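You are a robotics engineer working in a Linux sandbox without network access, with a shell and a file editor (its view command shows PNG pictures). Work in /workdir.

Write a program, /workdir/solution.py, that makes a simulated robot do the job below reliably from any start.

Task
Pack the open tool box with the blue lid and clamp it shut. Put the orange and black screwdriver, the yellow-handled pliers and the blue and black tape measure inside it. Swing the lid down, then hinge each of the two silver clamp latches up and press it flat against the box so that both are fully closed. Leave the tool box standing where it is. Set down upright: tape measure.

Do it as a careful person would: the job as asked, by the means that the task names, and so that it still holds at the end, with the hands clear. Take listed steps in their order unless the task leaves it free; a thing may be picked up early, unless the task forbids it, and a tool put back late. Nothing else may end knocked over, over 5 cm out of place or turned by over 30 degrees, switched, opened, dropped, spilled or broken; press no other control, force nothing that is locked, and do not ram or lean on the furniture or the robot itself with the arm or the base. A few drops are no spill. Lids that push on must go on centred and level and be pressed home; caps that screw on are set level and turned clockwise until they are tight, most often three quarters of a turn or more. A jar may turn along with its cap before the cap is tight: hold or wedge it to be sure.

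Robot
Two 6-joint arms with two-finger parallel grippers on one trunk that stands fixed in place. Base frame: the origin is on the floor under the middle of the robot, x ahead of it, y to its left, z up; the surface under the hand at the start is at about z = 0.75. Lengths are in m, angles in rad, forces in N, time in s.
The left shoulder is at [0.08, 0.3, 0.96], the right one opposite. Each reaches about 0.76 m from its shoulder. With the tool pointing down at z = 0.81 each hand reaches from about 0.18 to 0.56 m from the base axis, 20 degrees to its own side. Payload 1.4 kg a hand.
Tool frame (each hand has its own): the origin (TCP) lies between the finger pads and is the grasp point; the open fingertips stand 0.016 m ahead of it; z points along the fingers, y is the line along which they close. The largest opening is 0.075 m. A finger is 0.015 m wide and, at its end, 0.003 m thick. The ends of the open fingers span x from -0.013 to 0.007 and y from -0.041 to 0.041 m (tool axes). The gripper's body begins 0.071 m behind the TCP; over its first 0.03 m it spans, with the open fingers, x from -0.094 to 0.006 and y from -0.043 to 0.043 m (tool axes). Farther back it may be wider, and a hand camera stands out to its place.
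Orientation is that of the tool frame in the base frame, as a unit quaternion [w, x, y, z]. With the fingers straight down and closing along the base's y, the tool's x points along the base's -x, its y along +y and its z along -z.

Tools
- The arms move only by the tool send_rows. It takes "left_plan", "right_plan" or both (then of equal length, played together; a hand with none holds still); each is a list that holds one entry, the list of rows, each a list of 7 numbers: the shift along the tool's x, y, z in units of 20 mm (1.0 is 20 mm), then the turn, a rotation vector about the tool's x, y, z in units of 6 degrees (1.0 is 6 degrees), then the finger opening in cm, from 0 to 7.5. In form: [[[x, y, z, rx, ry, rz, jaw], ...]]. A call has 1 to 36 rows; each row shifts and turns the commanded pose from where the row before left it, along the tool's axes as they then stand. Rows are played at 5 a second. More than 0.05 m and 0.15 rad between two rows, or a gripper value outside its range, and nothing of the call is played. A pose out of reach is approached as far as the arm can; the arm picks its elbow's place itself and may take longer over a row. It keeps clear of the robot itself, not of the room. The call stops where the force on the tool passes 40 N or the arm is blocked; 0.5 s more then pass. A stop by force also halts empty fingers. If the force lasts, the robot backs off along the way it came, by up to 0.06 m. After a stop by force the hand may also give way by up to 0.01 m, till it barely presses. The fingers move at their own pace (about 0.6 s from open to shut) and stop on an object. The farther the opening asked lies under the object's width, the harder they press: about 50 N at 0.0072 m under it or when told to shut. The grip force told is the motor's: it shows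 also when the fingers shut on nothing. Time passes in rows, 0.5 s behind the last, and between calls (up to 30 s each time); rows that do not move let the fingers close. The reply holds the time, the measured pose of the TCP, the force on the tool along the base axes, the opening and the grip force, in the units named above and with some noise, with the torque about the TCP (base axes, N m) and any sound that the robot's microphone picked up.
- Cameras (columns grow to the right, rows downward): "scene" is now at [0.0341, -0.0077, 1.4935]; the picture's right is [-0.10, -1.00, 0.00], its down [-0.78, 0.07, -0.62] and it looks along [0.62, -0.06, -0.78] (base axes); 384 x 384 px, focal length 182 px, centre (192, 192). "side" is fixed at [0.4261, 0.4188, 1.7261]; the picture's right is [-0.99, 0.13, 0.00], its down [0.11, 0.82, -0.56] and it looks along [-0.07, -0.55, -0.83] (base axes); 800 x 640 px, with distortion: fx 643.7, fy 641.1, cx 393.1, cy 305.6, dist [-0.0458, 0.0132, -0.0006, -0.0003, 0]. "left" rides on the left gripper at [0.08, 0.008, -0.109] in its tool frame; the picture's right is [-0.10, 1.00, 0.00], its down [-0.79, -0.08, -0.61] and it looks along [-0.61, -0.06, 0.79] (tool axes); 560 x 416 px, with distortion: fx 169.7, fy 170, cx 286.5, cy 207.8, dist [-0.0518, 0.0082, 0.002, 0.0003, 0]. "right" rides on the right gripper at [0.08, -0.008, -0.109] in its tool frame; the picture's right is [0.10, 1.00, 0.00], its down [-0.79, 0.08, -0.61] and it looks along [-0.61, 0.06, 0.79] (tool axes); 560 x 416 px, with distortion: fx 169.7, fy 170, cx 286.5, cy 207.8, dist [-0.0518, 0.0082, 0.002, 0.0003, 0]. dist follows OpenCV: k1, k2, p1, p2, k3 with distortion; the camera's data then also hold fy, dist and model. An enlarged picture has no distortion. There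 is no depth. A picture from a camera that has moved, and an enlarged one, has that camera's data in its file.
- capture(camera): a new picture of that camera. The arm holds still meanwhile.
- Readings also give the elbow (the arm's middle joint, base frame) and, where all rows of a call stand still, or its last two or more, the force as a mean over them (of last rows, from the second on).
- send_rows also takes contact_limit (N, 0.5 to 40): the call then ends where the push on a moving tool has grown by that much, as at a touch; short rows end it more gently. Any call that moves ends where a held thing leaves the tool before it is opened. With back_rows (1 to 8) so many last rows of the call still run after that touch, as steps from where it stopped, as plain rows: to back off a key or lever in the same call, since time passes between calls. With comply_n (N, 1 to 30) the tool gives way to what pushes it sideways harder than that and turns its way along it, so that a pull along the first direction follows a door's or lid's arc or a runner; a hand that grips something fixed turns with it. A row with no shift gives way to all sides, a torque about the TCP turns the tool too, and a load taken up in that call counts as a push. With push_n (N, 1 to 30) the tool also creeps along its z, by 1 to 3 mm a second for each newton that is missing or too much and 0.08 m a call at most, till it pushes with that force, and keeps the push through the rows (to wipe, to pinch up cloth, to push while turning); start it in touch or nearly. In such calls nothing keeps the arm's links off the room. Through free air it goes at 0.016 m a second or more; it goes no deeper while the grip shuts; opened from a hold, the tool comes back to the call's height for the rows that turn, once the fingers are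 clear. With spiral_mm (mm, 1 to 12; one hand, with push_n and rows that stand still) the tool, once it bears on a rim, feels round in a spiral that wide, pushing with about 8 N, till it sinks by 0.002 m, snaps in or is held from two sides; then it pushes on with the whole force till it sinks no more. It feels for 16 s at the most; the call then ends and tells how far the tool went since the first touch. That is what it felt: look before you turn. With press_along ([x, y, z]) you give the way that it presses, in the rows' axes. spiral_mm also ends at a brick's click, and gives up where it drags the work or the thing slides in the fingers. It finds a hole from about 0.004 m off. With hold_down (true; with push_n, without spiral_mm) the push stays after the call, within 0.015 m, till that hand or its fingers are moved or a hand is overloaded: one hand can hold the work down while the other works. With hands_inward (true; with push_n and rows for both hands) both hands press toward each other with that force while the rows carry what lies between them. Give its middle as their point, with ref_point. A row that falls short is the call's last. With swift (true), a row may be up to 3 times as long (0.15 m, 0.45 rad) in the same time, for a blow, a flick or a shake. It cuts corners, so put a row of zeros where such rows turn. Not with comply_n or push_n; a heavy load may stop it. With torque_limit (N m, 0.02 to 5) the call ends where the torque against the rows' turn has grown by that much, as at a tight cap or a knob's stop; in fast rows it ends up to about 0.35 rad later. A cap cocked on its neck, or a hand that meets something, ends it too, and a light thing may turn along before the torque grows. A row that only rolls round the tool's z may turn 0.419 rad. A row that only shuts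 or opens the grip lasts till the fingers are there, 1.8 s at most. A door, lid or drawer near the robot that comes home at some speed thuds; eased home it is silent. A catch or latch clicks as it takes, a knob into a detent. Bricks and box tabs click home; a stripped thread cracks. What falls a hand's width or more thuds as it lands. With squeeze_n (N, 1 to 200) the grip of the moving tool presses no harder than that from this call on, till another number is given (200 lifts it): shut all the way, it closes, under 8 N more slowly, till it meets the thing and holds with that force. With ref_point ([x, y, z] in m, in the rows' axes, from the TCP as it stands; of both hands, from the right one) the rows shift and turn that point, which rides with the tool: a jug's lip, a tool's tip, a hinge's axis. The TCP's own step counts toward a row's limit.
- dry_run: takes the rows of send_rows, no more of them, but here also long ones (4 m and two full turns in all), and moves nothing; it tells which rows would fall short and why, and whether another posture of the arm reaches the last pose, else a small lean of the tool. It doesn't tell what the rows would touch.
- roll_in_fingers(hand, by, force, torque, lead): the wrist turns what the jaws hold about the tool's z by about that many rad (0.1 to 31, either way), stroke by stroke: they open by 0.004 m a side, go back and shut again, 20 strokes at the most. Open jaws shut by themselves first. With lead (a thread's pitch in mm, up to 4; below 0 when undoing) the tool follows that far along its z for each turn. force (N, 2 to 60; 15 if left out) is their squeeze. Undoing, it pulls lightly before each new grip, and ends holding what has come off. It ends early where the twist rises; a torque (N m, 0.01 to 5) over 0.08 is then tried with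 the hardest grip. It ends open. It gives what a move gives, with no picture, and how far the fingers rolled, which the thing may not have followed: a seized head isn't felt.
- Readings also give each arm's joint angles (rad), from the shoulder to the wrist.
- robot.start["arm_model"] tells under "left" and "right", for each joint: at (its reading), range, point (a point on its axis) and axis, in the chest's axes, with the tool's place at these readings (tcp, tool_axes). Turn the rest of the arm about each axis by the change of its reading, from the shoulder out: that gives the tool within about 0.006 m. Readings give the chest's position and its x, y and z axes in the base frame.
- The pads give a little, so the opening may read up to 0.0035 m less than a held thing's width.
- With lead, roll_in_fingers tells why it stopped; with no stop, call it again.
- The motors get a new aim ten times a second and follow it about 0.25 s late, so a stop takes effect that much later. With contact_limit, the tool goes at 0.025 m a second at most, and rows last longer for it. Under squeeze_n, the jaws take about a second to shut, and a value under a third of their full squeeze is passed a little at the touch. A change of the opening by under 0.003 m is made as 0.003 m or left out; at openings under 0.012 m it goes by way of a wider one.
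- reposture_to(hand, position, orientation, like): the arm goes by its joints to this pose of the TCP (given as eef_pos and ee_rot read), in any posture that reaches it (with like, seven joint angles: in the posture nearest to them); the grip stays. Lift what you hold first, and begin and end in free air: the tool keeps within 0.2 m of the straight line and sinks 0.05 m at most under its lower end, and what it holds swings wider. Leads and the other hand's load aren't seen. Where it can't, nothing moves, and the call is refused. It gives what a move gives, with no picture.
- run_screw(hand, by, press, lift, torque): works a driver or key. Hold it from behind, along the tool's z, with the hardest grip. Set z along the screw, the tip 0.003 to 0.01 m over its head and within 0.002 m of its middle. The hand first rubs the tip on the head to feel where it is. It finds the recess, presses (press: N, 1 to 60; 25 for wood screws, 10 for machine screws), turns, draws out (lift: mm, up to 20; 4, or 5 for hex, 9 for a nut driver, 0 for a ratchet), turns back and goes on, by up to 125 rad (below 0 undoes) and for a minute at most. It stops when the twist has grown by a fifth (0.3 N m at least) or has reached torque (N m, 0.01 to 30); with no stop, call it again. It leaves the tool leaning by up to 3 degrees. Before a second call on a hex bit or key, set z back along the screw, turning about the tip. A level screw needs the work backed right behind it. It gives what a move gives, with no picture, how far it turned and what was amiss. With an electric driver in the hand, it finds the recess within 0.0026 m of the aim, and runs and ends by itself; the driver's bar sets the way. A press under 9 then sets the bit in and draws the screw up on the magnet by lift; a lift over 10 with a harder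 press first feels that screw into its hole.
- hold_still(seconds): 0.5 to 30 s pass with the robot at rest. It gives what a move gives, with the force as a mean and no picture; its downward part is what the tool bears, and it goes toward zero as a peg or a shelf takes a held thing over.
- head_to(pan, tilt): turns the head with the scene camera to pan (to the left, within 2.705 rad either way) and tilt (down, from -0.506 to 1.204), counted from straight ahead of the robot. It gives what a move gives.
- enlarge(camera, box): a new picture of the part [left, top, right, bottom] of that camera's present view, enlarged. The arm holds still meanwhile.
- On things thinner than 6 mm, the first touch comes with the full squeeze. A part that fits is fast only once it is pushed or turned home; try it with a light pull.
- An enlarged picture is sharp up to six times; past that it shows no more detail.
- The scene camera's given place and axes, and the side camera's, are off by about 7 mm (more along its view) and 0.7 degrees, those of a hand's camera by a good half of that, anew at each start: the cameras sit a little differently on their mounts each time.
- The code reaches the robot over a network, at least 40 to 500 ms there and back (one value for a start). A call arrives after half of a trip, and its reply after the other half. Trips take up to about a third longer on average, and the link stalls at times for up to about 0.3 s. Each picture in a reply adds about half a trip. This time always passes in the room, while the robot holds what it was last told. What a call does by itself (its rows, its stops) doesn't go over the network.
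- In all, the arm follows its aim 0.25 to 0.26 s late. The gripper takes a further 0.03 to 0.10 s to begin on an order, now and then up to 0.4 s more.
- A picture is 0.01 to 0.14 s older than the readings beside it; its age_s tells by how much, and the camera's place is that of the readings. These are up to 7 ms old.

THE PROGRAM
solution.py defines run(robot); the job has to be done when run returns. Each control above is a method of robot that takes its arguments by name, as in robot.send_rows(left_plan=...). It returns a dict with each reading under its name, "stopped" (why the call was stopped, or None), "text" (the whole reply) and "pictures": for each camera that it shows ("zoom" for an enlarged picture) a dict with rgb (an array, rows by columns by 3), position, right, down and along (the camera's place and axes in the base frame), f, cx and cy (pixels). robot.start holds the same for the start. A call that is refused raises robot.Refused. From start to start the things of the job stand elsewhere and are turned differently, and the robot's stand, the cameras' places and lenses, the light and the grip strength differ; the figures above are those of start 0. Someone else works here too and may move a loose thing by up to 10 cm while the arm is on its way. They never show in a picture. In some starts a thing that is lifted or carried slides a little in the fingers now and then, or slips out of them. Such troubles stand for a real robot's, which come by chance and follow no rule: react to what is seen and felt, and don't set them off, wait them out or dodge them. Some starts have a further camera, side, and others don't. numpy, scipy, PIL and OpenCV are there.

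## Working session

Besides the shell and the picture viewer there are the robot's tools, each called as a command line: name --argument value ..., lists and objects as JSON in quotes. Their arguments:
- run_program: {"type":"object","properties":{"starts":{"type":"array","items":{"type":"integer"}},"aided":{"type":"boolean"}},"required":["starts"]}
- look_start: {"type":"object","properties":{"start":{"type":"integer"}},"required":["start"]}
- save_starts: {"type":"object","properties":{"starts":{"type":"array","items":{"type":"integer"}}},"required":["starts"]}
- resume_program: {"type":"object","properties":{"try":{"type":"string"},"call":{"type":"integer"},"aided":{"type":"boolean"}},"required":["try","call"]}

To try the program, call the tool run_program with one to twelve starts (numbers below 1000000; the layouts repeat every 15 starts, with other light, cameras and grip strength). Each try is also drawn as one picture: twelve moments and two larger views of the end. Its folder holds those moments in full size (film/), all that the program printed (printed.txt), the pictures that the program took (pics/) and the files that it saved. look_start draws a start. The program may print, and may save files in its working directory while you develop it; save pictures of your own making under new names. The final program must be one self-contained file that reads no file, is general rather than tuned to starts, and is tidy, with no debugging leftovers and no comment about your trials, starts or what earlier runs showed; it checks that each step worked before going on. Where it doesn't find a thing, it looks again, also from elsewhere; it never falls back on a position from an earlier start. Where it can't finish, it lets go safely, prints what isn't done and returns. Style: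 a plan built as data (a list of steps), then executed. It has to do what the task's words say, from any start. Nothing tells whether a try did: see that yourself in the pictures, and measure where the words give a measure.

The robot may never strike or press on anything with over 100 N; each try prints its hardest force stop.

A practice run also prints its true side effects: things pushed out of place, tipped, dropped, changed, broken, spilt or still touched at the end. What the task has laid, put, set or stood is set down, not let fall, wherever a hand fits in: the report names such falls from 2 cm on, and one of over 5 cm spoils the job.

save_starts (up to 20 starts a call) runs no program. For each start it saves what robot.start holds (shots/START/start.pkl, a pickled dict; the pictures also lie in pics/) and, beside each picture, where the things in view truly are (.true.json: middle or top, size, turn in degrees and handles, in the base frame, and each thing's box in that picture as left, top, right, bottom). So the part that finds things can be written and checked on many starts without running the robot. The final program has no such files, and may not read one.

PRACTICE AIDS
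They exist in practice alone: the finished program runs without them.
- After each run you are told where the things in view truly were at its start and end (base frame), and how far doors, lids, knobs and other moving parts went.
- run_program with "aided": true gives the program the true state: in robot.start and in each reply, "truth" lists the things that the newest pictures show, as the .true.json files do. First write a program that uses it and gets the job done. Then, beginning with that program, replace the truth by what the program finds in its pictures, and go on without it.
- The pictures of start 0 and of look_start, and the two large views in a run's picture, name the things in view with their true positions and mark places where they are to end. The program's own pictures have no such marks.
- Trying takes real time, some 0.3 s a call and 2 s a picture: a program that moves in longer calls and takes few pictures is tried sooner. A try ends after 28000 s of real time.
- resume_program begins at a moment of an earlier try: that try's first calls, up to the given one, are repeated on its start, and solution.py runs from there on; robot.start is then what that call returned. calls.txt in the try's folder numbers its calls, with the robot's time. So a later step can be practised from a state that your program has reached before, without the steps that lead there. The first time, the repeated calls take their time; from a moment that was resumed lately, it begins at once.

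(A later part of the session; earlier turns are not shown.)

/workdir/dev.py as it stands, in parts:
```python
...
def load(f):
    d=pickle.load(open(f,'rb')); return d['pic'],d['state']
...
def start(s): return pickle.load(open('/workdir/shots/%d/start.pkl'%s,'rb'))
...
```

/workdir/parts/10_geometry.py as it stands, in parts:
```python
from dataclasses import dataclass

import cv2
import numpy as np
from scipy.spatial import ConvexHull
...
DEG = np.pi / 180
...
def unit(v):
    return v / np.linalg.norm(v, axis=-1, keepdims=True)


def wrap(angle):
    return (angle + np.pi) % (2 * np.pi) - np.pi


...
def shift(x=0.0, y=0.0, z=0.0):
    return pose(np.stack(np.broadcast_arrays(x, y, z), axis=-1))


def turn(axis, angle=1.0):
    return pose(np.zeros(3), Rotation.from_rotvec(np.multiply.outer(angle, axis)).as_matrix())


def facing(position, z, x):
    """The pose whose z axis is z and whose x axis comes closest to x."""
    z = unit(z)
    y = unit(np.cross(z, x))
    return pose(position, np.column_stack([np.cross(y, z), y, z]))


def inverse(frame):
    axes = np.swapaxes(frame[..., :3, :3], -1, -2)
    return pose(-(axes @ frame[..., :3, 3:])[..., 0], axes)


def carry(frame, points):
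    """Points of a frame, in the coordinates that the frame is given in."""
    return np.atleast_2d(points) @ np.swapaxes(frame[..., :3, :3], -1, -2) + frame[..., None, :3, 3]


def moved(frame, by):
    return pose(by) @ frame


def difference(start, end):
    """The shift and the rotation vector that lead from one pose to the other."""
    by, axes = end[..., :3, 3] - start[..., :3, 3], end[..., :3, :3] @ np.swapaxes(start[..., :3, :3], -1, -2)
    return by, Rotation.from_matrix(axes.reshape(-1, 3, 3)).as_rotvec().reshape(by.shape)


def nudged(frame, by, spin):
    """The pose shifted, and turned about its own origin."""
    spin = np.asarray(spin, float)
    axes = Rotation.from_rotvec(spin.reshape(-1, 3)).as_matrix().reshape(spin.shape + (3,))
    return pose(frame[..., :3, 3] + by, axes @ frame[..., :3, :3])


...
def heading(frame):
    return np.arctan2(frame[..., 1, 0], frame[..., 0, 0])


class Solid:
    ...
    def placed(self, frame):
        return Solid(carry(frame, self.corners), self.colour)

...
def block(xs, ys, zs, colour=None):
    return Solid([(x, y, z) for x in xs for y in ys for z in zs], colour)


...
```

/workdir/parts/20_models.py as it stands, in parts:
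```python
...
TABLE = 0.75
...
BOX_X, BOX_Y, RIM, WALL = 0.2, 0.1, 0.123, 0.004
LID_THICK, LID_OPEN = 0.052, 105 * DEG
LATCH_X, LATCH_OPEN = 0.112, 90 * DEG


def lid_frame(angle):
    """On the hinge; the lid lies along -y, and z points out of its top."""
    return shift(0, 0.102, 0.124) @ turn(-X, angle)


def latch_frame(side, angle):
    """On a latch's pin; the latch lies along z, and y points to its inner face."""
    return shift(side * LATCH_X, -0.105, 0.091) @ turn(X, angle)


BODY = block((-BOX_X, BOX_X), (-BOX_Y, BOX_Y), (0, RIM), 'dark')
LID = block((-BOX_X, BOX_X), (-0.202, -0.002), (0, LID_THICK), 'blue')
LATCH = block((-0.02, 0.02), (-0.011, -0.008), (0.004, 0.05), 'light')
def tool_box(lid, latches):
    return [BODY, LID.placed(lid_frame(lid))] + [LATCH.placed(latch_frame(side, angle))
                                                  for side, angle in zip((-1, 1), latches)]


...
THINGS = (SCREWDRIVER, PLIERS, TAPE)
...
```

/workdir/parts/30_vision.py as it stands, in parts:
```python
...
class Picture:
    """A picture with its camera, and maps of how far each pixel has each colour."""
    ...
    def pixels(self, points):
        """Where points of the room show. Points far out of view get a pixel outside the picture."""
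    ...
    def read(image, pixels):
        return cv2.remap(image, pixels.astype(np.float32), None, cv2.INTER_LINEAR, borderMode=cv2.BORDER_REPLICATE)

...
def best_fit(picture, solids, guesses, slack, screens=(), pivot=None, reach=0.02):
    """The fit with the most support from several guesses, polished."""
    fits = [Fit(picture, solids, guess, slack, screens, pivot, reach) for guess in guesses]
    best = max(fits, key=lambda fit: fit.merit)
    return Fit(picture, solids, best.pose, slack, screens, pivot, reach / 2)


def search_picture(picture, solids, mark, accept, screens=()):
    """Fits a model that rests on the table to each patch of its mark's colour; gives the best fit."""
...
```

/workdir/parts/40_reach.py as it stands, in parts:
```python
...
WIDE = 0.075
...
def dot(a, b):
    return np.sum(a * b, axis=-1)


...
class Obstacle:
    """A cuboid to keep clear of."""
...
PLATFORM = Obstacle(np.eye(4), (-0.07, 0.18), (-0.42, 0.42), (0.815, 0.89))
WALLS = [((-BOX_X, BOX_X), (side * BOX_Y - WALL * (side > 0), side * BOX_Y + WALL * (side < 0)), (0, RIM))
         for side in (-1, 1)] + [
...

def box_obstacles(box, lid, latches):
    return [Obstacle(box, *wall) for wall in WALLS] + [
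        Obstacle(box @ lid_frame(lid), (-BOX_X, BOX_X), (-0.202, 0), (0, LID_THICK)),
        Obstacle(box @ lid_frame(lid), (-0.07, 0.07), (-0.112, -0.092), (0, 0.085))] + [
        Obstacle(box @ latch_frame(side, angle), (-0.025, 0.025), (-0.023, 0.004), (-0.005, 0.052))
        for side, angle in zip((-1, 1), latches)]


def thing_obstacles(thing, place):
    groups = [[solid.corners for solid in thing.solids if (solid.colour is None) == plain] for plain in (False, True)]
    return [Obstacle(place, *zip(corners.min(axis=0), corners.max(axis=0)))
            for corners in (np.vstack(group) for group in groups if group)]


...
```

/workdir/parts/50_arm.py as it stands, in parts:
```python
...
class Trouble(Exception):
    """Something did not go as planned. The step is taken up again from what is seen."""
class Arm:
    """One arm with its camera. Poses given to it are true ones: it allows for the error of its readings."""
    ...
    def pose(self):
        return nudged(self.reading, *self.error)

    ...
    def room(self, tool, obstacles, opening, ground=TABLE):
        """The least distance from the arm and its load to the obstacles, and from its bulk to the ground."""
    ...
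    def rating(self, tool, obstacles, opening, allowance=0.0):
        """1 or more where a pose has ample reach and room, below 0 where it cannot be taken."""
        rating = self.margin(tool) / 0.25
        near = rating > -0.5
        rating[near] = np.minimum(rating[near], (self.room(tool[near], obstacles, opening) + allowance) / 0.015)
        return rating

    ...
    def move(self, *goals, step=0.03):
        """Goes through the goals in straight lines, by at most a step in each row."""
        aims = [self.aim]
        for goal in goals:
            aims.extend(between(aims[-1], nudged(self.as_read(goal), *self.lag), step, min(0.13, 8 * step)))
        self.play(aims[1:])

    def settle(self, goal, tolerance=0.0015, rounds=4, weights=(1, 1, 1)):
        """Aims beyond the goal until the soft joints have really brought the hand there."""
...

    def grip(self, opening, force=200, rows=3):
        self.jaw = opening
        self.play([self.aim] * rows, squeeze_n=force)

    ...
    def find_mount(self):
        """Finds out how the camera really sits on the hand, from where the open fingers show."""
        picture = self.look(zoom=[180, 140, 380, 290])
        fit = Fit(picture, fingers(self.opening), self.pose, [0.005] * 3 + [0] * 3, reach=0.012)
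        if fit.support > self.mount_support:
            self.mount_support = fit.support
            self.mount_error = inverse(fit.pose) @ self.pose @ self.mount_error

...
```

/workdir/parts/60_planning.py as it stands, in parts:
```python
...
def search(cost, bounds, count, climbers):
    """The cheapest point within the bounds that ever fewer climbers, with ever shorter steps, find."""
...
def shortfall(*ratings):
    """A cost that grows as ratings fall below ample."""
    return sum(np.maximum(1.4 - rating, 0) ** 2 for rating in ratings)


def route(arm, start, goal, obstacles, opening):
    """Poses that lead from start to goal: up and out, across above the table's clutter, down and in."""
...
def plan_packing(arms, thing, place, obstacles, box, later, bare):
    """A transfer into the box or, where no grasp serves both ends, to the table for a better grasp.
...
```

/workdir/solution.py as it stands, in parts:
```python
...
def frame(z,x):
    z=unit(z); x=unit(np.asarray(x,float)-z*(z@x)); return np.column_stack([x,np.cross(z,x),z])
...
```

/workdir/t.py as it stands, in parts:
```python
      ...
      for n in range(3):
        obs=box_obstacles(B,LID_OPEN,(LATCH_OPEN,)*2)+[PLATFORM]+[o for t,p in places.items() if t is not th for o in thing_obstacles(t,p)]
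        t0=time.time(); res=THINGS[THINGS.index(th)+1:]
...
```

```bash
cd /workdir; cat > parts/00_head.py <<'EOF'
"""Packs a screwdriver, pliers and a tape measure into a tool box, shuts the lid and clamps both latches.

The head's camera finds the box and the things. Grasps and paths are searched for among those that the
arms can reach with room to spare. The joints are soft and their readings are off, so before each
delicate move the hand's own camera takes its bearings on the box. The job is a list of steps, each
with a check; a step whose check fails is taken up again from a fresh look.
"""
EOF
python3 - <<'EOF'
p='parts/10_geometry.py'; s=open(p).read()
s=s.replace("from dataclasses import dataclass\n","from dataclasses import dataclass\nfrom functools import partial\nfrom typing import Callable\n")
open(p,'w').write(s)
p='parts/40_reach.py'; s=open(p).read()
a=s.index('WALLS = ['); b=s.index('def box_obstacles')
s=s[:a]+'\n\n'+s[b:]
open(p,'w').write(s)
p='parts/20_models.py'; s=open(p).read()
s=s.replace('''LATCH_X, LATCH_OPEN = 0.112, 90 * DEG
''','''LATCH_X, LATCH_OPEN = 0.112, 90 * DEG
WALLS = ([((-BOX_X, BOX_X), ys, (0, RIM)) for ys in ((-BOX_Y, WALL - BOX_Y), (BOX_Y - WALL, BOX_Y))]
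         + [(xs, (-BOX_Y, BOX_Y), (0, RIM)) for xs in ((-BOX_X, WALL - BOX_X), (BOX_X - WALL, BOX_X))])
''')
s=s.replace('''    return [BODY, LID.placed(lid_frame(lid))] + [LATCH.placed(latch_frame(side, angle))
                                                  for side, angle in zip((-1, 1), latches)]''','''    """The box's solids in its own frame; latches maps each side, -1 or 1, to that latch's angle."""
    return [BODY, LID.placed(lid_frame(lid))] + [LATCH.placed(latch_frame(*latch)) for latch in latches.items()]''')
open(p,'w').write(s)
p='parts/40_reach.py'; s=open(p).read()
s=s.replace("for side, angle in zip((-1, 1), latches)]","for side, angle in latches.items()]")
open(p,'w').write(s)
s=open('t.py').read().replace("(LATCH_OPEN,)*2","{-1:LATCH_OPEN,1:LATCH_OPEN}"); open('t.py','w').write(s)

p='parts/50_arm.py'; s=open(p).read()
s=s.replace('''    def grip(self''','''    def lower(self, goal):
        """Goes straight down to a pose, and on until the hand or its load rests on something."""
        self.settle(moved(goal, 0.02 * Z), weights=(1, 1, 0))
        heights = [self.pose[2, 3]]
        for height in np.arange(0.014, -0.035, -0.006):
            aim = moved(goal, height * Z)
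            self.move(aim)
            heights.append(self.pose[2, 3])
            if height < 0 and heights[-3] - heights[-1] < 0.004:
                return
            if heights[-1] > goal[2, 3] + 0.003:
                self.lag[:, :2] += 0.6 * np.array(difference(self.pose, aim))[:, :2]
        raise Trouble(f'the {self.side} hand met nothing to rest on')

    def grip(self''')
open(p,'w').write(s)

p='parts/60_planning.py'; s=open(p).read()
s+='''

def plan_sweep(arms, poses, choices, bounds, obstacles, opening):
    """The arm and the run of poses, from a family poses(points), that has most reach and room.

    A point begins with one of the choices; its other numbers lie within bounds, best in their middle.
    """
    def best(arm, choice):
        def cost(points):
            off_middle = (points[:, len(choice):] - np.mean(bounds, axis=1)) / np.ptp(bounds, axis=1)
            return shortfall(arm.rating(poses(points), obstacles, opening).min(axis=1)) + dot(off_middle, off_middle)

        point = search(cost, [(value, value) for value in choice] + bounds, count=100, climbers=4)[None]
        return cost(point)[0], arm, poses(point)[0]

    _, arm, sweep = min((best(arm, choice) for arm in arms for choice in choices), key=lambda option: option[0])
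    if arm.rating(sweep, obstacles, opening).min() < 0:
        raise Trouble('neither arm can get there')
    return arm, sweep


def by_fingertip(tip, flip):
    """The pose of a wide open hand whose lower fingertip has a given pose, with y toward the upper one."""
    return tip @ shift(0, WIDE / 2, -0.016) @ turn(Z, flip)


def lid_sweep(box, lid, points):
    """Open fingers astride an end of the lid, from its angle down, from (end, flip, slant, dip, radius).

    The lid comes to rest on the lower finger, whose tip ends just above the box's rim.
    """
    end, flip, slant, dip, radius = points.T[..., None]
    gap = (WIDE - LID_THICK) / 2
    angles = np.linspace(lid, (gap + 0.004) / radius[:, 0], 13, axis=1)
    tips = (lid_frame(angles) @ shift(end * (BOX_X - 0.02), -radius, -gap) @ turn(Z, np.pi / 2 + end * (np.pi / 2 - slant))
            @ turn(Y, dip * np.cos(angles)) @ facing(np.zeros(3), X, Y))
    return box @ by_fingertip(tips, flip)


def lifting_sweep(box, side, latch, points):
    """A pinch on the edges of a latch that swings it up, from (flip, first pitch, last pitch, yaw)."""
    flip, first, last, yaw = points.T[..., None]
    share = np.linspace(0, 1, 7)
    spots = carry(latch_frame(side, latch + share * (LATCH_RAISED - latch)), [0, -0.0095, 0.045])[:, 0]
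    return (box @ pose(spots) @ turn(Z, yaw) @ turn(-X, first + share * (last - first))
            @ facing(-0.007 * Y, Y, -Z) @ turn(Z, flip))


def clamping_sweep(box, side, points):
    """The lower fingertip slides in under a raised latch's lip while the upper one goes over the lid."""
    flip, pitch = points.T[..., None]
    ys, zs, flatter = np.array([(-0.175, 0.119, 5 * DEG), (-0.134, 0.12, 5 * DEG), (-0.119, 0.128, 0)]).T
    tips = shift(side * LATCH_X, ys, zs) @ turn(-X, pitch - flatter) @ facing(np.zeros(3), Y, -X)
    return box @ by_fingertip(tips, flip)
'''
open(p,'w').write(s)
p='parts/20_models.py'; s=open(p).read()
s=s.replace("LATCH_X, LATCH_OPEN = 0.112, 90 * DEG","LATCH_X, LATCH_OPEN, LATCH_RAISED = 0.112, 90 * DEG, 15 * DEG")
open(p,'w').write(s)
p='parts/10_geometry.py'; s=open(p).read()
s=s.replace('''def turn(axis, angle=1.0):
    return pose(np.zeros(3), Rotation.from_rotvec(np.multiply.outer(angle, axis)).as_matrix())
''','''def rotation(spin):
    spin = np.asarray(spin, float)
    return Rotation.from_rotvec(spin.reshape(-1, 3)).as_matrix().reshape(spin.shape + (3,))


def turn(axis, angle):
    return pose(np.zeros(3), rotation(np.multiply.outer(angle, axis)))
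''')
s=s.replace('''    spin = np.asarray(spin, float)
    axes = Rotation.from_rotvec(spin.reshape(-1, 3)).as_matrix().reshape(spin.shape + (3,))
    return pose(frame[..., :3, 3] + by, axes @ frame[..., :3, :3])''','''    return pose(frame[..., :3, 3] + by, rotation(spin) @ frame[..., :3, :3])''')
open(p,'w').write(s)
EOF
cat > parts/70_scene.py <<'EOF'


# ---------------------------------------------------------------------------------------------
# The scene
# ---------------------------------------------------------------------------------------------

class Scene:
    """Where the tool box and the things are. The head's camera, levelled on the box, sets the frame."""

    def __init__(self, robot):
        self.robot = robot
        self.box, self.lid, self.latches = None, LID_OPEN, {-1: LATCH_OPEN, 1: LATCH_OPEN}
        self.places = {}
        self.picture, self.window, self.camera_error = None, None, np.eye(4)

    def solids(self):
        return tool_box(self.lid, self.latches)

    def box_screens(self):
        return [solid.placed(self.box) for solid in [block(*wall) for wall in WALLS] + self.solids()[1:]]

    def thing_screens(self, but=None):
        return [solid.placed(place) for thing, place in self.places.items() if thing is not but for solid in thing.solids]

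    def obstacles(self, but=None):
        return [PLATFORM, *box_obstacles(self.box, self.lid, self.latches),
                *(obstacle for thing, place in self.places.items() if thing is not but
                  for obstacle in thing_obstacles(thing, place))]

    def inside(self, thing):
        return thing in self.places and bool(np.all(
            np.abs(carry(inverse(self.box) @ self.places[thing], np.array(thing.balls)[:, :3])[:, :2]) < [BOX_X, BOX_Y]))

    def bare(self, points):
        """How surely the table shows, and nothing else, at these points."""
        return self.picture.read(self.picture.maps['light'], self.picture.pixels(points))

    def find_box(self, screens):
        """Looks about for the open box, then sets the window on it and levels the camera."""
        pan, tilt = self.robot.start['head pan, tilt']
        mark = ('blue', carry(lid_frame(self.lid), [0, -BOX_Y, LID_THICK / 2])[0])
        for more_pan, more_tilt in ((0, 0), (0.5, -0.1), (-0.5, -0.1)):
            self.robot.head_to(pan=pan + more_pan, tilt=tilt + more_tilt)
            whole = Picture(self.robot.capture(camera='scene')['pictures']['scene'])
            fit = search_picture(whole, self.solids(), mark, lambda points: np.linalg.norm(points[:, :2], axis=1) < 1.1, screens)
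            if fit and fit.support > 0.4:
                break
        else:
            raise Trouble('the tool box is nowhere to be seen')
        self.box = fit.pose
        around = whole.pixels(carry(self.box @ turn(Z, np.arange(12) * 30 * DEG), [0.45, 0, 0])[:, 0])
        self.window = np.clip([around.min(axis=0), around.max(axis=0)], 0, whole.size).astype(int).ravel().tolist()
        self.look(screens)
        seen = Fit(self.picture, self.solids(), self.box, [0.007] * 3 + [0.012] * 3, screens, self.picture.camera)
        self.camera_error = self.box @ inverse(seen.pose)

    def look(self, screens):
        """Takes a picture, and finds the box and the angle of its lid in it."""
        self.picture = Picture(self.robot.enlarge(camera='scene', box=self.window)['pictures']['zoom'])
        self.picture.camera = self.camera_error @ self.picture.camera
        fits = {lid: Fit(self.picture, tool_box(lid, self.latches), self.box, ON_TABLE, screens, reach=0.03)
                for lid in np.linspace(0, LID_OPEN, 8)}
        lid = max(fits, key=lambda lid: fits[lid].support)
        if fits[lid].support < 0.3:
            raise Trouble('the tool box does not show clearly')
        self.lid, self.box = lid, Fit(self.picture, tool_box(lid, self.latches), fits[lid].pose, ON_TABLE, screens, reach=0.01).pose

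    def find(self, thing, picture, screens):
        """Searches a picture for a thing near the box. Tells whether it is there."""
        fit = search_picture(picture, thing.solids, thing.mark,
                             lambda points: np.linalg.norm(points - self.box[:3, 3], axis=1) < 0.5,
                             self.box_screens() + screens)
        found = fit is not None and fit.support > 0.4
        if found:
            self.places[thing] = fit.pose
        return found
EOF
cat > parts/80_job.py <<'EOF'


# ---------------------------------------------------------------------------------------------
# The job
# ---------------------------------------------------------------------------------------------

class Job:
    """The actions that the plan is made of. Each begins with both arms at rest."""

    def __init__(self, robot):
        self.arms = [Arm(robot, side) for side in ('left', 'right')]
        self.scene = Scene(robot)
        self.packed, self.clamped = set(), set()

    def screens(self):
        return [screen for arm in self.arms for screen in arm.screens()]

    def sight(self, arm, but=None):
        return arm.sight(self.scene.solids(), self.scene.box, self.scene.thing_screens(but))

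    def travel(self, arm, goal, opening, look):
        """Takes a hand to a goal. It looks before the way gets tight, and again at the goal."""
        obstacles = self.scene.obstacles()
        path = route(arm, arm.pose, goal, obstacles, opening)
        roomy = arm.room(path, obstacles, opening) > 0.03
        split = max(np.nonzero(roomy)[0], default=0) + 1
        arm.move(*path[:split])
        look()
        arm.settle(path[split - 1], tolerance=0.004, rounds=2)
        if split < len(path):
            arm.move(*path[split:], step=0.015)
        arm.settle(goal, tolerance=0.003, rounds=2)
        return look()

    def stand_back(self):
        """Brings both hands, open and empty, to rest, and takes a look at the scene."""
        for arm in self.arms:
            if np.linalg.norm(difference(arm.pose, arm.rest)[0]) > 0.05:
                arm.lag[:] = 0
                if self.scene.box is None:
                    arm.move(moved(arm.pose, 0.1 * Z), arm.rest)
                else:
                    arm.move(*route(arm, arm.pose, arm.rest, self.scene.obstacles(), arm.opening))
                arm.grip(WIDE)
        if self.scene.box is None:
            self.scene.find_box(self.screens())
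        self.scene.look(self.screens())
        for thing in THINGS:
            if thing not in self.packed:
                self.scene.places.pop(thing, None)
                if self.scene.find(thing, self.scene.picture, self.screens()) and self.scene.inside(thing):
                    self.packed.add(thing)

    def survey(self):
        for arm in self.arms:
            arm.find_mount()

    def pack(self, thing):
        """Takes a thing into the box, or to a place on the table from where it can be taken there."""
        scene = self.scene
        if thing not in scene.places:
            raise Trouble(f'the {thing.name} is nowhere to be seen')
        later = [other for other in THINGS if other is not thing and other not in self.packed]
        transfer = plan_packing(self.arms, thing, scene.places[thing], scene.obstacles(thing), scene.box, later, scene.bare)
        if transfer.rating < 0:
            raise Trouble(f'the {thing.name} is out of reach')
        self.pick(thing, transfer)
        self.put(thing, transfer)

    def pick(self, thing, transfer):
        arm, places = transfer.arm, self.scene.places
        planned = places[thing]

        def look():
            picture = self.sight(arm)
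            guesses = moved(places[thing], 0.012 * np.array([0 * X, X, -X, Y, -Y]))
            fit = best_fit(picture, thing.solids, guesses, ON_TABLE, arm.screens() + self.scene.box_screens(), reach=0.012)
            by, spin = difference(planned, fit.pose)
            if fit.support < 0.35 or np.linalg.norm(by) > 0.03 or np.linalg.norm(spin) > 15 * DEG:
                raise Trouble(f'the {thing.name} is not where it was')
            places[thing] = fit.pose

        arm.jaw = thing.opening
        self.travel(arm, moved(planned @ transfer.grasp, 0.045 * Z), thing.opening, look)
        grasp = places.pop(thing) @ transfer.grasp
        if thing.upright:
            arm.settle(moved(grasp, 0.04 * Z))
            arm.move(grasp, step=0.008)
            arm.settle(grasp)
        else:
            arm.lower(grasp)
        arm.grip(0, rows=5)
        if abs(arm.opening - thing.width) > 0.008:
            arm.grip(thing.opening)
            arm.move(moved(grasp, 0.045 * Z), step=0.01)
            raise Trouble(f'the fingers missed the {thing.name}')
        balls = np.array(thing.balls)
        arm.load = np.column_stack([carry(inverse(transfer.held), balls[:, :3]), balls[:, 3]])
        arm.move(moved(grasp, 0.03 * Z), step=0.008)

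    def put(self, thing, transfer):
        arm = transfer.arm

        def look():
            held = [solid.placed(arm.pose @ inverse(transfer.held)) for solid in thing.solids]
            arm.sight(self.scene.solids(), self.scene.box, self.scene.thing_screens() + held)

        try:
            self.travel(arm, moved(transfer.release, 0.03 * Z), thing.width, look)
            arm.lower(transfer.release)
        finally:
            arm.load = np.zeros((0, 4))
        arm.grip(thing.width + 0.018, rows=4)
        arm.move(moved(transfer.release, 0.045 * Z), step=0.01)
        self.scene.places[thing] = transfer.rest

    def shut_lid(self):
        scene = self.scene
        obstacles = [PLATFORM, Obstacle(scene.box, (-BOX_X, BOX_X), (-BOX_Y, BOX_Y), (0, RIM - 0.02))]
        arm, sweep = plan_sweep(self.arms, partial(lid_sweep, scene.box, scene.lid),
                                [(end, flip) for end in (-1, 1) for flip in (0, np.pi)],
                                [(0, 45 * DEG), (15 * DEG, 33 * DEG), (0.14, 0.18)], obstacles, WIDE)
        entry = sweep[0] @ shift(z=-0.05)
        self.travel(arm, entry, WIDE, partial(self.sight, arm))
        arm.settle(entry)
        arm.move(sweep[0], step=0.01)
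        arm.settle(sweep[0], tolerance=0.003, rounds=2)
        for stretch in np.split(sweep[1:], [4, 7, 10]):
            arm.move(*stretch, step=0.008)
            arm.settle(stretch[-1], tolerance=0.003, rounds=2)
        away = -unit(sweep[-1][:3, 2] * [1, 1, 0])
        arm.move(moved(sweep[-1], 0.04 * away), step=0.003)
        arm.move(moved(sweep[-1], 0.08 * away + 0.02 * Z), step=0.01)
        scene.lid = 0

    def raise_latch(self, side):
        scene = self.scene
        obstacles = [PLATFORM, Obstacle(scene.box, (-BOX_X, BOX_X), (0.01 - BOX_Y, BOX_Y), (0, RIM + LID_THICK))]
        arm, sweep = plan_sweep(self.arms, partial(lifting_sweep, scene.box, side, scene.latches[side]), [(0,), (np.pi,)],
                                [(20 * DEG, 80 * DEG), (20 * DEG, 70 * DEG), (-10 * DEG, 10 * DEG)], obstacles, 0.064)
        entry = sweep[0] @ shift(z=-0.035)
        arm.jaw = 0.064
        self.travel(arm, entry, arm.jaw, partial(self.sight, arm))
        arm.settle(entry)
        arm.move(sweep[0], step=0.008)
        arm.settle(sweep[0])
        arm.grip(0, force=6, rows=8)
        if abs(arm.opening - 0.04) < 0.006:
            for stretch in np.split(sweep[1:], 3):
                arm.move(*stretch, step=0.005)
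                arm.settle(stretch[-1], tolerance=0.003, rounds=2)
            scene.latches[side] = LATCH_RAISED
        arm.grip(0.064, rows=4)
        arm.move(arm.pose @ shift(z=-0.04), step=0.01)

    def clamp_latch(self, side):
        scene = self.scene
        arm, sweep = plan_sweep(self.arms, partial(clamping_sweep, scene.box, side), [(0,), (np.pi,)],
                                [(31 * DEG, 39 * DEG)], [PLATFORM], WIDE)
        self.travel(arm, sweep[0], WIDE, partial(self.sight, arm))
        arm.settle(sweep[0])
        for goal in sweep[1:]:
            arm.move(goal, step=0.005)
            arm.settle(goal, tolerance=0.002, rounds=2)
        for force in (8, 14, 20, 26, 33, 40):
            arm.grip(0, force=force, rows=5)
            if 'click' in arm.text:
                self.clamped.add(side)
                scene.latches[side] = 0
                break
        arm.grip(WIDE, rows=4)
        arm.move(*sweep[1::-1], step=0.008)


@dataclass
class Step:
    title: str
    action: Callable[[], None]
    done: Callable[[], bool]
    attempts: int = 4


def build_plan(job):
    scene = job.scene
    plan = [Step('find the tool box', job.survey, lambda: scene.box is not None and all(arm.mount_support for arm in job.arms))]
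    plan += [Step(f'put the {thing.name} in the box', partial(job.pack, thing), partial(job.packed.__contains__, thing), 6)
             for thing in THINGS]
    plan += [Step('swing the lid down', job.shut_lid, lambda: scene.lid == 0)]
    for side, name in ((-1, 'left'), (1, 'right')):
        plan += [Step(f'hinge the {name} latch up', partial(job.raise_latch, side),
                      lambda side=side: scene.latches[side] < 30 * DEG),
                 Step(f'press the {name} latch flat', partial(job.clamp_latch, side), partial(job.clamped.__contains__, side))]
    return plan


def carry_out(job, step):
    """Tries a step until its check holds. Tells whether it does."""
    for _ in range(step.attempts):
        for part in (step.action, job.stand_back):
            try:
                part()
            except Trouble as trouble:
                print(f'While trying to {step.title}: {trouble}.')
        if step.done():
            return True
    return False


def run(robot):
    job = Job(robot)
    plan = build_plan(job)
    for index, step in enumerate(plan):
        if not (step.done() or carry_out(job, step)):
            print('Not done: ' + '; '.join(left.title for left in plan[index:]) + '.')
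            return
    print('The tool box is packed and clamped shut.')
EOF
cat > debug.py <<'EOF'


# ======================= development only =======================
import pickle as _pk, sys as _sys, time as _time
np.set_printoptions(precision=4, suppress=True, linewidth=200)
_D = dict(n=0, truth={}, clock=0)
def _mm(a, b):
    s, r = difference(a, b); return 'mm %s deg %s' % ((s * 1e3).round(1), (r / DEG).round(1))
def _truth(name, key='centre'):
    return _D['truth'].get((name, key))
def _tbox():
    t = _truth('tool box', 'top')
    lid = _truth('tool box lid')
    if lid is None: return None
    ax = np.array(lid['axis']); yaw = np.arctan2(-ax[1], -ax[0])
    return pose([*lid['pivot'][:2], TABLE]) @ turn(Z, yaw) @ shift(y=-.102)
def _state():
    o = []
    B = _tbox()
    if B is None: return ''
    o.append('box %s %.0f' % (B[:2, 3].round(3), heading(B) / DEG))
    for n in ('tool box lid', 'left tool box latch', 'right tool box latch'):
        if _truth(n): o.append('%.1f' % _truth(n)['now'])
    for n in ('cross screwdriver', 'pliers', 'tape measure'):
        t = _truth(n)
        if t: o.append('%s %s y%.0f t%.0f' % (n[:4], (carry(inverse(B), t['centre'])[0] * 1e3).round().astype(int), wrap(t['yaw'] * DEG - heading(B)) / DEG, t['tilt']))
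    return ' | '.join(o)
class _Proxy:
    def __init__(s, r): s.r, s.start, s.Refused = r, r.start, r.Refused; s.note(r.start)
    def note(s, rep):
        _D['clock'] = rep.get('clock', _D['clock'])
        for t in (rep.get('truth') or {}).get('things', []):
            _D['truth'][t['name'], 'top' if 'top' in t else 'centre'] = t
    def __getattr__(s, name):
        def call(**k):
            rep = getattr(s.r, name)(**k); s.note(rep); _D['calls'] = _D.get('calls', 0) + 1
            if name in ('capture', 'enlarge'): _D['pic'] = next(iter(rep['pictures'].values()))
            if name == 'send_rows':
                odd = [l for l in rep['text'].splitlines() if not l.startswith(('left_', 'right_', 'clock', 'chest', 'head'))]
                odd = [l for l in odd if l.strip() and 'rows played' not in l]
                if odd and any(w in ' '.join(odd) for w in ('heard', 'reach', 'stop', 'short', 'clear', 'itself')): print('   TEXT', _D['calls'], ' / '.join(odd)[:400])
            return rep
        return call
def _wrap(cls, name, after=None, before=None):
    old = getattr(cls, name) if isinstance(cls, type) else cls[name]
    def new(*a, **k):
        if before: before(*a, **k)
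        r = old(*a, **k)
        if after: after(r, *a, **k)
        return r
    if isinstance(cls, type): setattr(cls, name, new)
    else: cls[name] = new
def _keep(tag, **k):
    _D['n'] += 1; name = '%03d_%s.pkl' % (_D['n'], tag)
    _pk.dump(dict(pic=_D['pic'], truth=dict(_D['truth']), **k), open(name, 'wb')); return name
def _log(*a): print('[%d %.0fs]' % (_D.get('calls', 0), _D['clock']), *a)
def _S(job): return dict(box=job.scene.box, lid=job.scene.lid, latches=dict(job.scene.latches), places={t.name: p for t, p in job.scene.places.items()})
def _A(arm): return dict(side=arm.side, tool=arm.pose, reading=arm.reading, opening=arm.opening, mount=arm.mount_error @ arm.mount)
def _fit_done(r, *a, **k): _D['fit'] = r
_wrap(globals(), 'best_fit', _fit_done)
_wrap(globals(), 'search_picture', _fit_done)
def _sight(pic, arm, solids, frame, screens=()):
    f = _D['fit']
    _log(_keep('sight', camera=pic.camera, **_A(arm), **_S(_D['job'])), arm.side, 'ok' if pic.sighted else 'FAILED', 'sup %.2f n %d' % (f.support, f.count), 'change', _mm(_D['was'], arm.pose), 'err', (arm.error[0] * 1e3).round(), (arm.error[1] / DEG).round(1))
def _presight(arm, *a, **k): _D['was'] = arm.pose
_wrap(Arm, 'sight', _sight, _presight)
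_wrap(Arm, 'find_mount', lambda r, arm: _log(_keep('mount', **_A(arm)), arm.side, 'sup %.2f' % arm.mount_support, (arm.mount_error[:3, 3] * 1e3).round(1)))
def _rel(p): l = inverse(_D['job'].scene.box) @ p; return '%s y%.0f' % ((l[:3, 3] * 1e3).round().astype(int), heading(l) / DEG)
def _found(r, scene, thing, picture, screens):
    f = _D['fit']; _log('  find', thing.name, r, f and 'sup %.2f n %d %s' % (f.support, f.count, _rel(f.pose)))
_wrap(Scene, 'find', _found)
_wrap(Scene, 'look', lambda r, scene, screens: _log(_keep('scene', camera=scene.picture.camera, hands=[_A(a) for a in _D['job'].arms], **_S(_D['job'])), 'box', scene.box[:2, 3].round(3), '%.1f lid %.0f' % (heading(scene.box) / DEG, scene.lid / DEG), '\n      TRUE', _state()))
def _settled(r, arm, goal, *a, **k): _log('  settle', _mm(goal, arm.pose), 'lag', (arm.lag[0] * 1e3).round())
_wrap(Arm, 'settle', _settled)
def _lowered(r, arm, goal): _log('  lowered', _mm(goal, arm.pose), 'aim-read', ((arm.aim - arm.reading)[:3, 3] * 1e3).round())
_wrap(Arm, 'lower', _lowered)
_wrap(Arm, 'grip', lambda r, arm, opening, force=200, rows=3: _log('  grip', opening, force, '-> %.4f' % arm.opening))
def _planned(T, arms, thing, *a): _log('PLAN', thing.name, T.arm.side, 'rating %.2f' % T.rating, 'z', T.grasp[:3, 2].round(2), 'y', T.grasp[:3, 1].round(2), 'rest', _rel(T.rest))
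_wrap(globals(), 'plan_packing', _planned)
def _swept(r, arms, poses, choices, bounds, obstacles, opening):
    l = inverse(_D['job'].scene.box) @ r[1]; _log('SWEEP', r[0].side, 'rating %.2f' % r[0].rating(r[1], obstacles, opening).min(), 'z', l[0][:3, 2].round(2), l[-1][:3, 2].round(2), 'x', l[-1][:3, 0].round(2))
_wrap(globals(), 'plan_sweep', _swept)
_wrap(globals(), 'carry_out', None, lambda job, step: _log('=====', step.title))
def _init(r, job, robot): _D['job'] = job
_wrap(Job, '__init__', _init)
_run = run
def run(robot):
    _run(_Proxy(robot)); _log('END', _state())
EOF
cat > build.sh <<'EOF'
#!/bin/bash
# ./build.sh [debug [extra files]]
cd /workdir; cat parts/*.py > solution.py
if [ "$1" = debug ]; then shift; cat debug.py "$@" >> solution.py; fi
python3 -m py_compile solution.py && wc -l solution.py
EOF
chmod +x build.sh; ./build.sh debug
python3 - <<'EOF'
import pickle
s=pickle.load(open('/workdir/shots/0/start.pkl','rb')); print(s.keys())
for i in range(15):
    s=pickle.load(open('/workdir/shots/%d/start.pkl'%i,'rb')); print(i,s['head pan, tilt'],s['left_eef_pos'],s['right_eef_pos'])
EOF
cat runs/013_start1/calls.txt | tail -3 | cut -c1-300; grep -h -A3 -i "heard" runs/013_start1/printed.txt | head
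```

```text
1272 solution.py
dict_keys(['stopped', 'text', 'clock', 'left_eef_pos', 'left_ee_rot', 'left_ft_force', 'left_moment', 'left_opening', 'left_grasp_force', 'left_joint angles', 'left_elbow', 'right_eef_pos', 'right_ee_rot', 'right_ft_force', 'right_moment', 'right_opening', 'right_grasp_force', 'right_joint angles', 'right_elbow', 'chest position', 'chest axes', 'head pan, tilt', 'pictures', 'arm_model'])
0 [-0.096, 0.902] [0.3989, 0.3009, 0.8855] [0.3966, -0.3028, 0.8845]
1 [0.056, 0.972] [0.3995, 0.301, 0.8847] [0.3972, -0.3006, 0.8846]
2 [0.033, 0.92] [0.3947, 0.2998, 0.8893] [0.3971, -0.2975, 0.883]
3 [-0.112, 0.906] [0.3979, 0.2976, 0.8855] [0.3965, -0.3028, 0.8843]
4 [0.01, 0.984] [0.398, 0.2992, 0.8859] [0.3974, -0.3005, 0.8849]
5 [-0.031, 0.885] [0.3936, 0.2992, 0.8914] [0.395, -0.3007, 0.885]
6 [-0.016, 0.99] [0.3988, 0.3016, 0.8862] [0.3992, -0.3031, 0.8845]
7 [-0.033, 0.956] [0.3974, 0.2976, 0.8851] [0.3969, -0.2967, 0.8846]
8 [-0.023, 0.976] [0.3983, 0.2992, 0.8851] [0.3982, -0.3005, 0.8841]
9 [-0.066, 0.892] [0.3967, 0.3012, 0.8862] [0.3969, -0.3008, 0.8854]
10 [-0.112, 0.953] [0.3994, 0.2979, 0.8859] [0.3982, -0.3018, 0.8843]
11 [-0.112, 1.009] [0.3965, 0.3004, 0.885] [0.3987, -0.3003, 0.8845]
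12 [0.105, 0.953] [0.3974, 0.2997, 0.8859] [0.3966, -0.3005, 0.8854]
13 [-0.066, 1.004] [0.3985, 0.2991, 0.8864] [0.3976, -0.2999, 0.8852]
14 [-0.065, 0.885] [0.3983, 0.2994, 0.8872] [0.3983, -0.3002, 0.8858]
94 124.5 s send_rows
95 125.5 s send_rows
96 125.7 s enlarge
([-0.0, 90.0, -0.0], [0.623, -0.082, 0.811], -39.0)25 right p [ 0.6411 -0.2416  0.9195] err mm [ 2.  -2.4 20.7] deg [ 2.5 -2.2  0.3] F [0.2, -1.1, 2.0] jaw 0.0581 21.3 ['heard: click']
([-0.0, 90.0, -0.0], [0.623, -0.082, 0.811], -39.0)35 right p [ 0.641  -0.2417  0.9194] err mm [ 1.9 -2.5 20.6] deg [ 2.7 -2.2  0.4] F [-3.8, -1.5, 1.3] jaw 0.0578 31.8 []
  STOP stopped in row 4 (right hand): the held thing left the tool; the commanded pose is now the measured one
([-0.0, 90.0, 0.0], [0.626, -0.075, 0.811], -37.0)200 right p [ 0.6404 -0.2405  0.9126] err mm [0. 0. 0.] deg [0. 0. 0.] F [0.4, -0.3, -0.5] jaw 0.0 38.2 ['stopped in row 4 (right hand): the held thing left the tool; the commanded pose is now the measured one']
```

run_program --starts '[1]' --aided true

```text
start 1: the program crashed; ended at 0 s after 0 calls; force stops 0; side effects: none; picture: runs/015_start1/film.png
truly, at the start (base frame, m): cross screwdriver middle [0.283, -0.071, 0.765], turned -135.0 degrees; tool box top [0.587, -0.092, 0.754], turned -45.0 degrees; pliers middle [0.56, 0.217, 0.758], turned -135.0 degrees; tape measure middle [0.424, 0.071, 0.783], turned -135.0 degrees; tool box lid middle [0.706, 0.028, 0.965], turned to 105.0 degrees (shut 0.0, open 105.0); left tool box latch middle [0.412, -0.108, 0.832], turned to 90.0 degrees (shut 0.0, open 90.0); right tool box latch middle [0.571, -0.267, 0.832], turned to 90.0 degrees (shut 0.0, open 90.0); test lamp switch middle [0.464, -0.479, 0.779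], turned to 7.0 degrees (shut -7.0, open 7.0); violet test lamp middle [0.495, -0.475, 0.792], turned 97.0 degrees; tool box middle [0.584, -0.095, 0.811], turned -45.0 degrees; tracker power switch middle [0.386, -0.598, 0.8], turned to -7.0 degrees (shut -7.0, open 7.0); violet test lamp cord middle [0.216, -0.544, 0.756]; log key middle [0.35, -0.633, 0.798], slid to -0.0 (shut 0.0, open 0.005); calibration key middle [0.315, -0.668, 0.798], slid to -0.0 (shut 0.0, open 0.005); record key middle [0.279, -0.704, 0.798], slid to -0.0 (shut 0.0, open 0.005)
truly, at the end (base frame, m): cross screwdriver middle [0.283, -0.071, 0.765], turned -135.0 degrees; tool box top [0.587, -0.092, 0.754], turned -45.0 degrees; pliers middle [0.56, 0.217, 0.758], turned -135.0 degrees; tape measure middle [0.424, 0.071, 0.783], turned -135.0 degrees; tool box lid middle [0.706, 0.028, 0.965], turned to 105.0 degrees (shut 0.0, open 105.0); left tool box latch middle [0.412, -0.108, 0.832], turned to 90.0 degrees (shut 0.0, open 90.0); right tool box latch middle [0.571, -0.267, 0.832], turned to 90.0 degrees (shut 0.0, open 90.0); test lamp switch middle [0.464, -0.479, 0.779], turned to 7.0 degrees (shut -7.0, open 7.0); violet test lamp middle [0.495, -0.475, 0.792], turned 97.0 degrees; tool box middle [0.584, -0.095, 0.811], turned -45.0 degrees; tracker power switch middle [0.386, -0.598, 0.8], turned to -7.0 degrees (shut -7.0, open 7.0); violet test lamp cord middle [0.216, -0.544, 0.756]; log key middle [0.35, -0.633, 0.798], slid to -0.0 (shut 0.0, open 0.005); calibration key middle [0.315, -0.668, 0.798], slid to -0.0 (shut 0.0, open 0.005); record key middle [0.279, -0.704, 0.798], slid to -0.0 (shut 0.0, open 0.005)
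truly, parts that move: tool box lid turns from 0 (shut) to 105 (open) degrees: 105 at the start, 105 to 105 on the way, 105 at the end; left tool box latch turns from 0 (shut) to 90 (open) degrees: 90 at the start, 90 to 90 on the way, 90 at the end; right tool box latch turns from 0 (shut) to 90 (open) degrees: 90 at the start, 90 to 90 on the way, 90 at the end; test lamp switch turns from -7 (shut) to 7 (open) degrees: 7 at the start, 7 to 7 on the way, 7 at the end; tracker power switch turns from -7 (shut) to 7 (open) degrees: -7 at the start, -7 to -7 on the way, -7 at the end; log key slides from 0 (shut) to 5 (open) mm: -0 at the start, -0 to -0 on the way, -0 at the end; calibration key slides from 0 (shut) to 5 (open) mm: -0 at the start, -0 to -0 on the way, -0 at the end; record key slides from 0 (shut) to 5 (open) mm: -0 at the start, -0 to -0 on the way, -0 at the end
Traceback (most recent call last):
  File "solution.py", line 1272, in run
    _run(_Proxy(robot)); _log('END', _state())
         ~~~~~~^^^^^^^
  File "solution.py", line 1213, in __init__
    def __init__(s, r): s.r, s.start, s.Refused = r, r.start, r.Refused; s.note(r.start)
                                                                         ~~~~~~^^^^^^^^^
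  File "solution.py", line 1216, in note
    for t in (rep.get('truth') or {}).get('things', []):
             ^^^^^^^^^^^^^^^^^^^^^^^^^^^^
AttributeError: 'list' object has no attribute 'get'
```

```bash
cd /workdir; grep -n "truth" src/base.py | head; python3 - <<'EOF'
s=open('debug.py').read()
s=s.replace("        for t in (rep.get('truth') or {}).get('things', []):","        tr = rep.get('truth') or []\n        for t in (tr['things'] if isinstance(tr, dict) else tr):")
open('debug.py','w').write(s)
EOF
./build.sh debug
```

```text
78:    def truth(s):
79:        t=s.state['truth']; t=t['things'] if isinstance(t,dict) else t
91:    t=g.truth()['tool box']; B=Box([*t['centre'][:2],t['foot_top_z'][0]],np.radians(t['yaw'])); B.o=B.o+.0045*B.v; return B
93:    T=g.truth(); return [T[n]['now'] if n in T else None for n in('tool box lid','left tool box latch','right tool box latch')],T['tool box']['centre'],T['tool box']['yaw']
1273 solution.py
```

run_program --starts '[1]' --aided true

```text
start 1: the program ran to its end; ended at 252 s after 171 calls; force stops 0; side effects: none; picture: runs/016_start1/film.png
truly, at the start (base frame, m): cross screwdriver middle [0.283, -0.071, 0.765], turned -135.0 degrees; tool box top [0.587, -0.092, 0.754], turned -45.0 degrees; pliers middle [0.56, 0.217, 0.758], turned -135.0 degrees; tape measure middle [0.424, 0.071, 0.783], turned -135.0 degrees; tool box lid middle [0.706, 0.028, 0.965], turned to 105.0 degrees (shut 0.0, open 105.0); left tool box latch middle [0.412, -0.108, 0.832], turned to 90.0 degrees (shut 0.0, open 90.0); right tool box latch middle [0.571, -0.267, 0.832], turned to 90.0 degrees (shut 0.0, open 90.0); test lamp switch middle [0.464, -0.479, 0.779], turned to 7.0 degrees (shut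 -7.0, open 7.0); violet test lamp middle [0.495, -0.475, 0.792], turned 97.0 degrees; tool box middle [0.584, -0.095, 0.811], turned -45.0 degrees; tracker power switch middle [0.386, -0.598, 0.8], turned to -7.0 degrees (shut -7.0, open 7.0); violet test lamp cord middle [0.216, -0.544, 0.756]; log key middle [0.35, -0.633, 0.798], slid to -0.0 (shut 0.0, open 0.005); calibration key middle [0.315, -0.668, 0.798], slid to -0.0 (shut 0.0, open 0.005); record key middle [0.279, -0.704, 0.798], slid to -0.0 (shut 0.0, open 0.005)
truly, at the end (base frame, m): cross screwdriver middle [0.635, -0.125, 0.769], turned -64.0 degrees; tool box top [0.58, -0.106, 0.754], turned -45.0 degrees; pliers middle [0.556, -0.128, 0.762], turned 121.0 degrees; tape measure middle [0.466, -0.049, 0.787], turned -134.0 degrees; tool box lid middle [0.698, 0.014, 0.965], turned to 105.0 degrees (shut 0.0, open 105.0); left tool box latch middle [0.405, -0.124, 0.832], turned to 90.0 degrees (shut 0.0, open 90.0); right tool box latch middle [0.565, -0.281, 0.832], turned to 90.0 degrees (shut 0.0, open 90.0); test lamp switch middle [0.464, -0.479, 0.779], turned to 7.0 degrees (shut -7.0, open 7.0); violet test lamp middle [0.495, -0.475, 0.792], turned 97.0 degrees; tracker power switch middle [0.386, -0.598, 0.8], turned to -7.0 degrees (shut -7.0, open 7.0); log key middle [0.35, -0.633, 0.798], slid to -0.0 (shut 0.0, open 0.005); violet test lamp cord middle [0.216, -0.544, 0.756]; calibration key middle [0.315, -0.668, 0.798], slid to -0.0 (shut 0.0, open 0.005); record key middle [0.279, -0.704, 0.798], slid to -0.0 (shut 0.0, open 0.005); tool box middle [0.576, -0.109, 0.811], turned -45.0 degrees; blue marker box middle [0.598, -0.697, 0.784], turned -147.0 degrees
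truly, parts that move: tool box lid turns from 0 (shut) to 105 (open) degrees: 105 at the start, 105 to 105 on the way, 105 at the end; left tool box latch turns from 0 (shut) to 90 (open) degrees: 90 at the start, 90 to 90 on the way, 90 at the end; right tool box latch turns from 0 (shut) to 90 (open) degrees: 90 at the start, 90 to 90 on the way, 90 at the end; test lamp switch turns from -7 (shut) to 7 (open) degrees: 7 at the start, 7 to 7 on the way, 7 at the end; tracker power switch turns from -7 (shut) to 7 (open) degrees: -7 at the start, -7 to -7 on the way, -7 at the end; log key slides from 0 (shut) to 5 (open) mm: -0 at the start, -0 to -0 on the way, -0 at the end; calibration key slides from 0 (shut) to 5 (open) mm: -0 at the start, -0 to -0 on the way, -0 at the end; record key slides from 0 (shut) to 5 (open) mm: -0 at the start, -0 to -0 on the way, -0 at the end
 grip 0.051000000000000004 200 -> 0.0507
[165 246s]   grip 0.075 200 -> 0.0748
[166 246s] 027_scene.pkl box [ 0.579 -0.108] -45.0 lid 105 
      TRUE box [ 0.579 -0.107] -45 | 105.0 | 90.0 | 90.0 | cros [52 26 19] y-19 t0 | plie [ -2 -32  12] y166 t1 | tape [-121  -39   37] y-89 t1
[166 246s]   find tape measure False sup 0.37 n 92 [-121  -35    0] y97
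While trying to put the tape measure in the box: the tape measure is nowhere to be seen.
[167 246s] 028_scene.pkl box [ 0.579 -0.108] -45.0 lid 105 
      TRUE box [ 0.579 -0.107] -45 | 105.0 | 90.0 | 90.0 | cros [52 26 19] y-19 t0 | plie [ -2 -32  12] y166 t1 | tape [-121  -39   37] y-89 t1
[167 246s]   find tape measure False sup 0.37 n 67 [-125  -40    0] y177
While trying to put the tape measure in the box: the tape measure is nowhere to be seen.
[168 246s] 029_scene.pkl box [ 0.579 -0.108] -45.0 lid 105 
      TRUE box [ 0.579 -0.107] -45 | 105.0 | 90.0 | 90.0 | cros [52 26 19] y-19 t0 | plie [ -2 -32  12] y166 t1 | tape [-121  -39   37] y-89 t1
[168 246s]   find tape measure False sup 0.39 n 92 [-121  -36    0] y97
While trying to put the tape measure in the box: the tape measure is nowhere to be seen.
[169 246s] 030_scene.pkl box [ 0.579 -0.108] -45.0 lid 105 
      TRUE box [ 0.579 -0.107] -45 | 105.0 | 90.0 | 90.0 | cros [52 26 19] y-19 t0 | plie [ -2 -32  12] y166 t1 | tape [-121  -39   37] y-89 t1
[169 246s]   find tape measure False sup 0.37 n 94 [-121  -36    0] y97
While trying to put the tape measure in the box: the tape measure is nowhere to be seen.
[170 246s] 031_scene.pkl box [ 0.579 -0.108] -45.0 lid 105 
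      TRUE box [ 0.579 -0.107] -45 | 105.0 | 90.0 | 90.0 | cros [52 26 19] y-19 t0 | plie [ -2 -32  12] y166 t1 | tape [-121  -39   37] y-89 t1
[170 246s]   find tape measure False sup 0.36 n 67 [-125  -39    0] y177
While trying to put the tape measure in the box: the tape measure is nowhere to be seen.
[171 246s] 032_scene.pkl box [ 0.579 -0.108] -45.0 lid 105 
      TRUE box [ 0.579 -0.107] -45 | 105.0 | 90.0 | 90.0 | cros [52 26 19] y-19 t0 | plie [ -2 -32  12] y166 t1 | tape [-121  -39   37] y-89 t1
[171 246s]   find tape measure False sup 0.37 n 67 [-125  -39    0] y177
Not done: put the tape measure in the box; swing the lid down; hinge the left latch up; press the left latch flat; hinge the right latch up; press the right latch flat.
[171 246s] END box [ 0.579 -0.107] -45 | 105.0 | 90.0 | 90.0 | cros [52 26 19] y-19 t0 | plie [ -2 -32  12] y166 t1 | tape [-121  -39   37] y-89 t1
```

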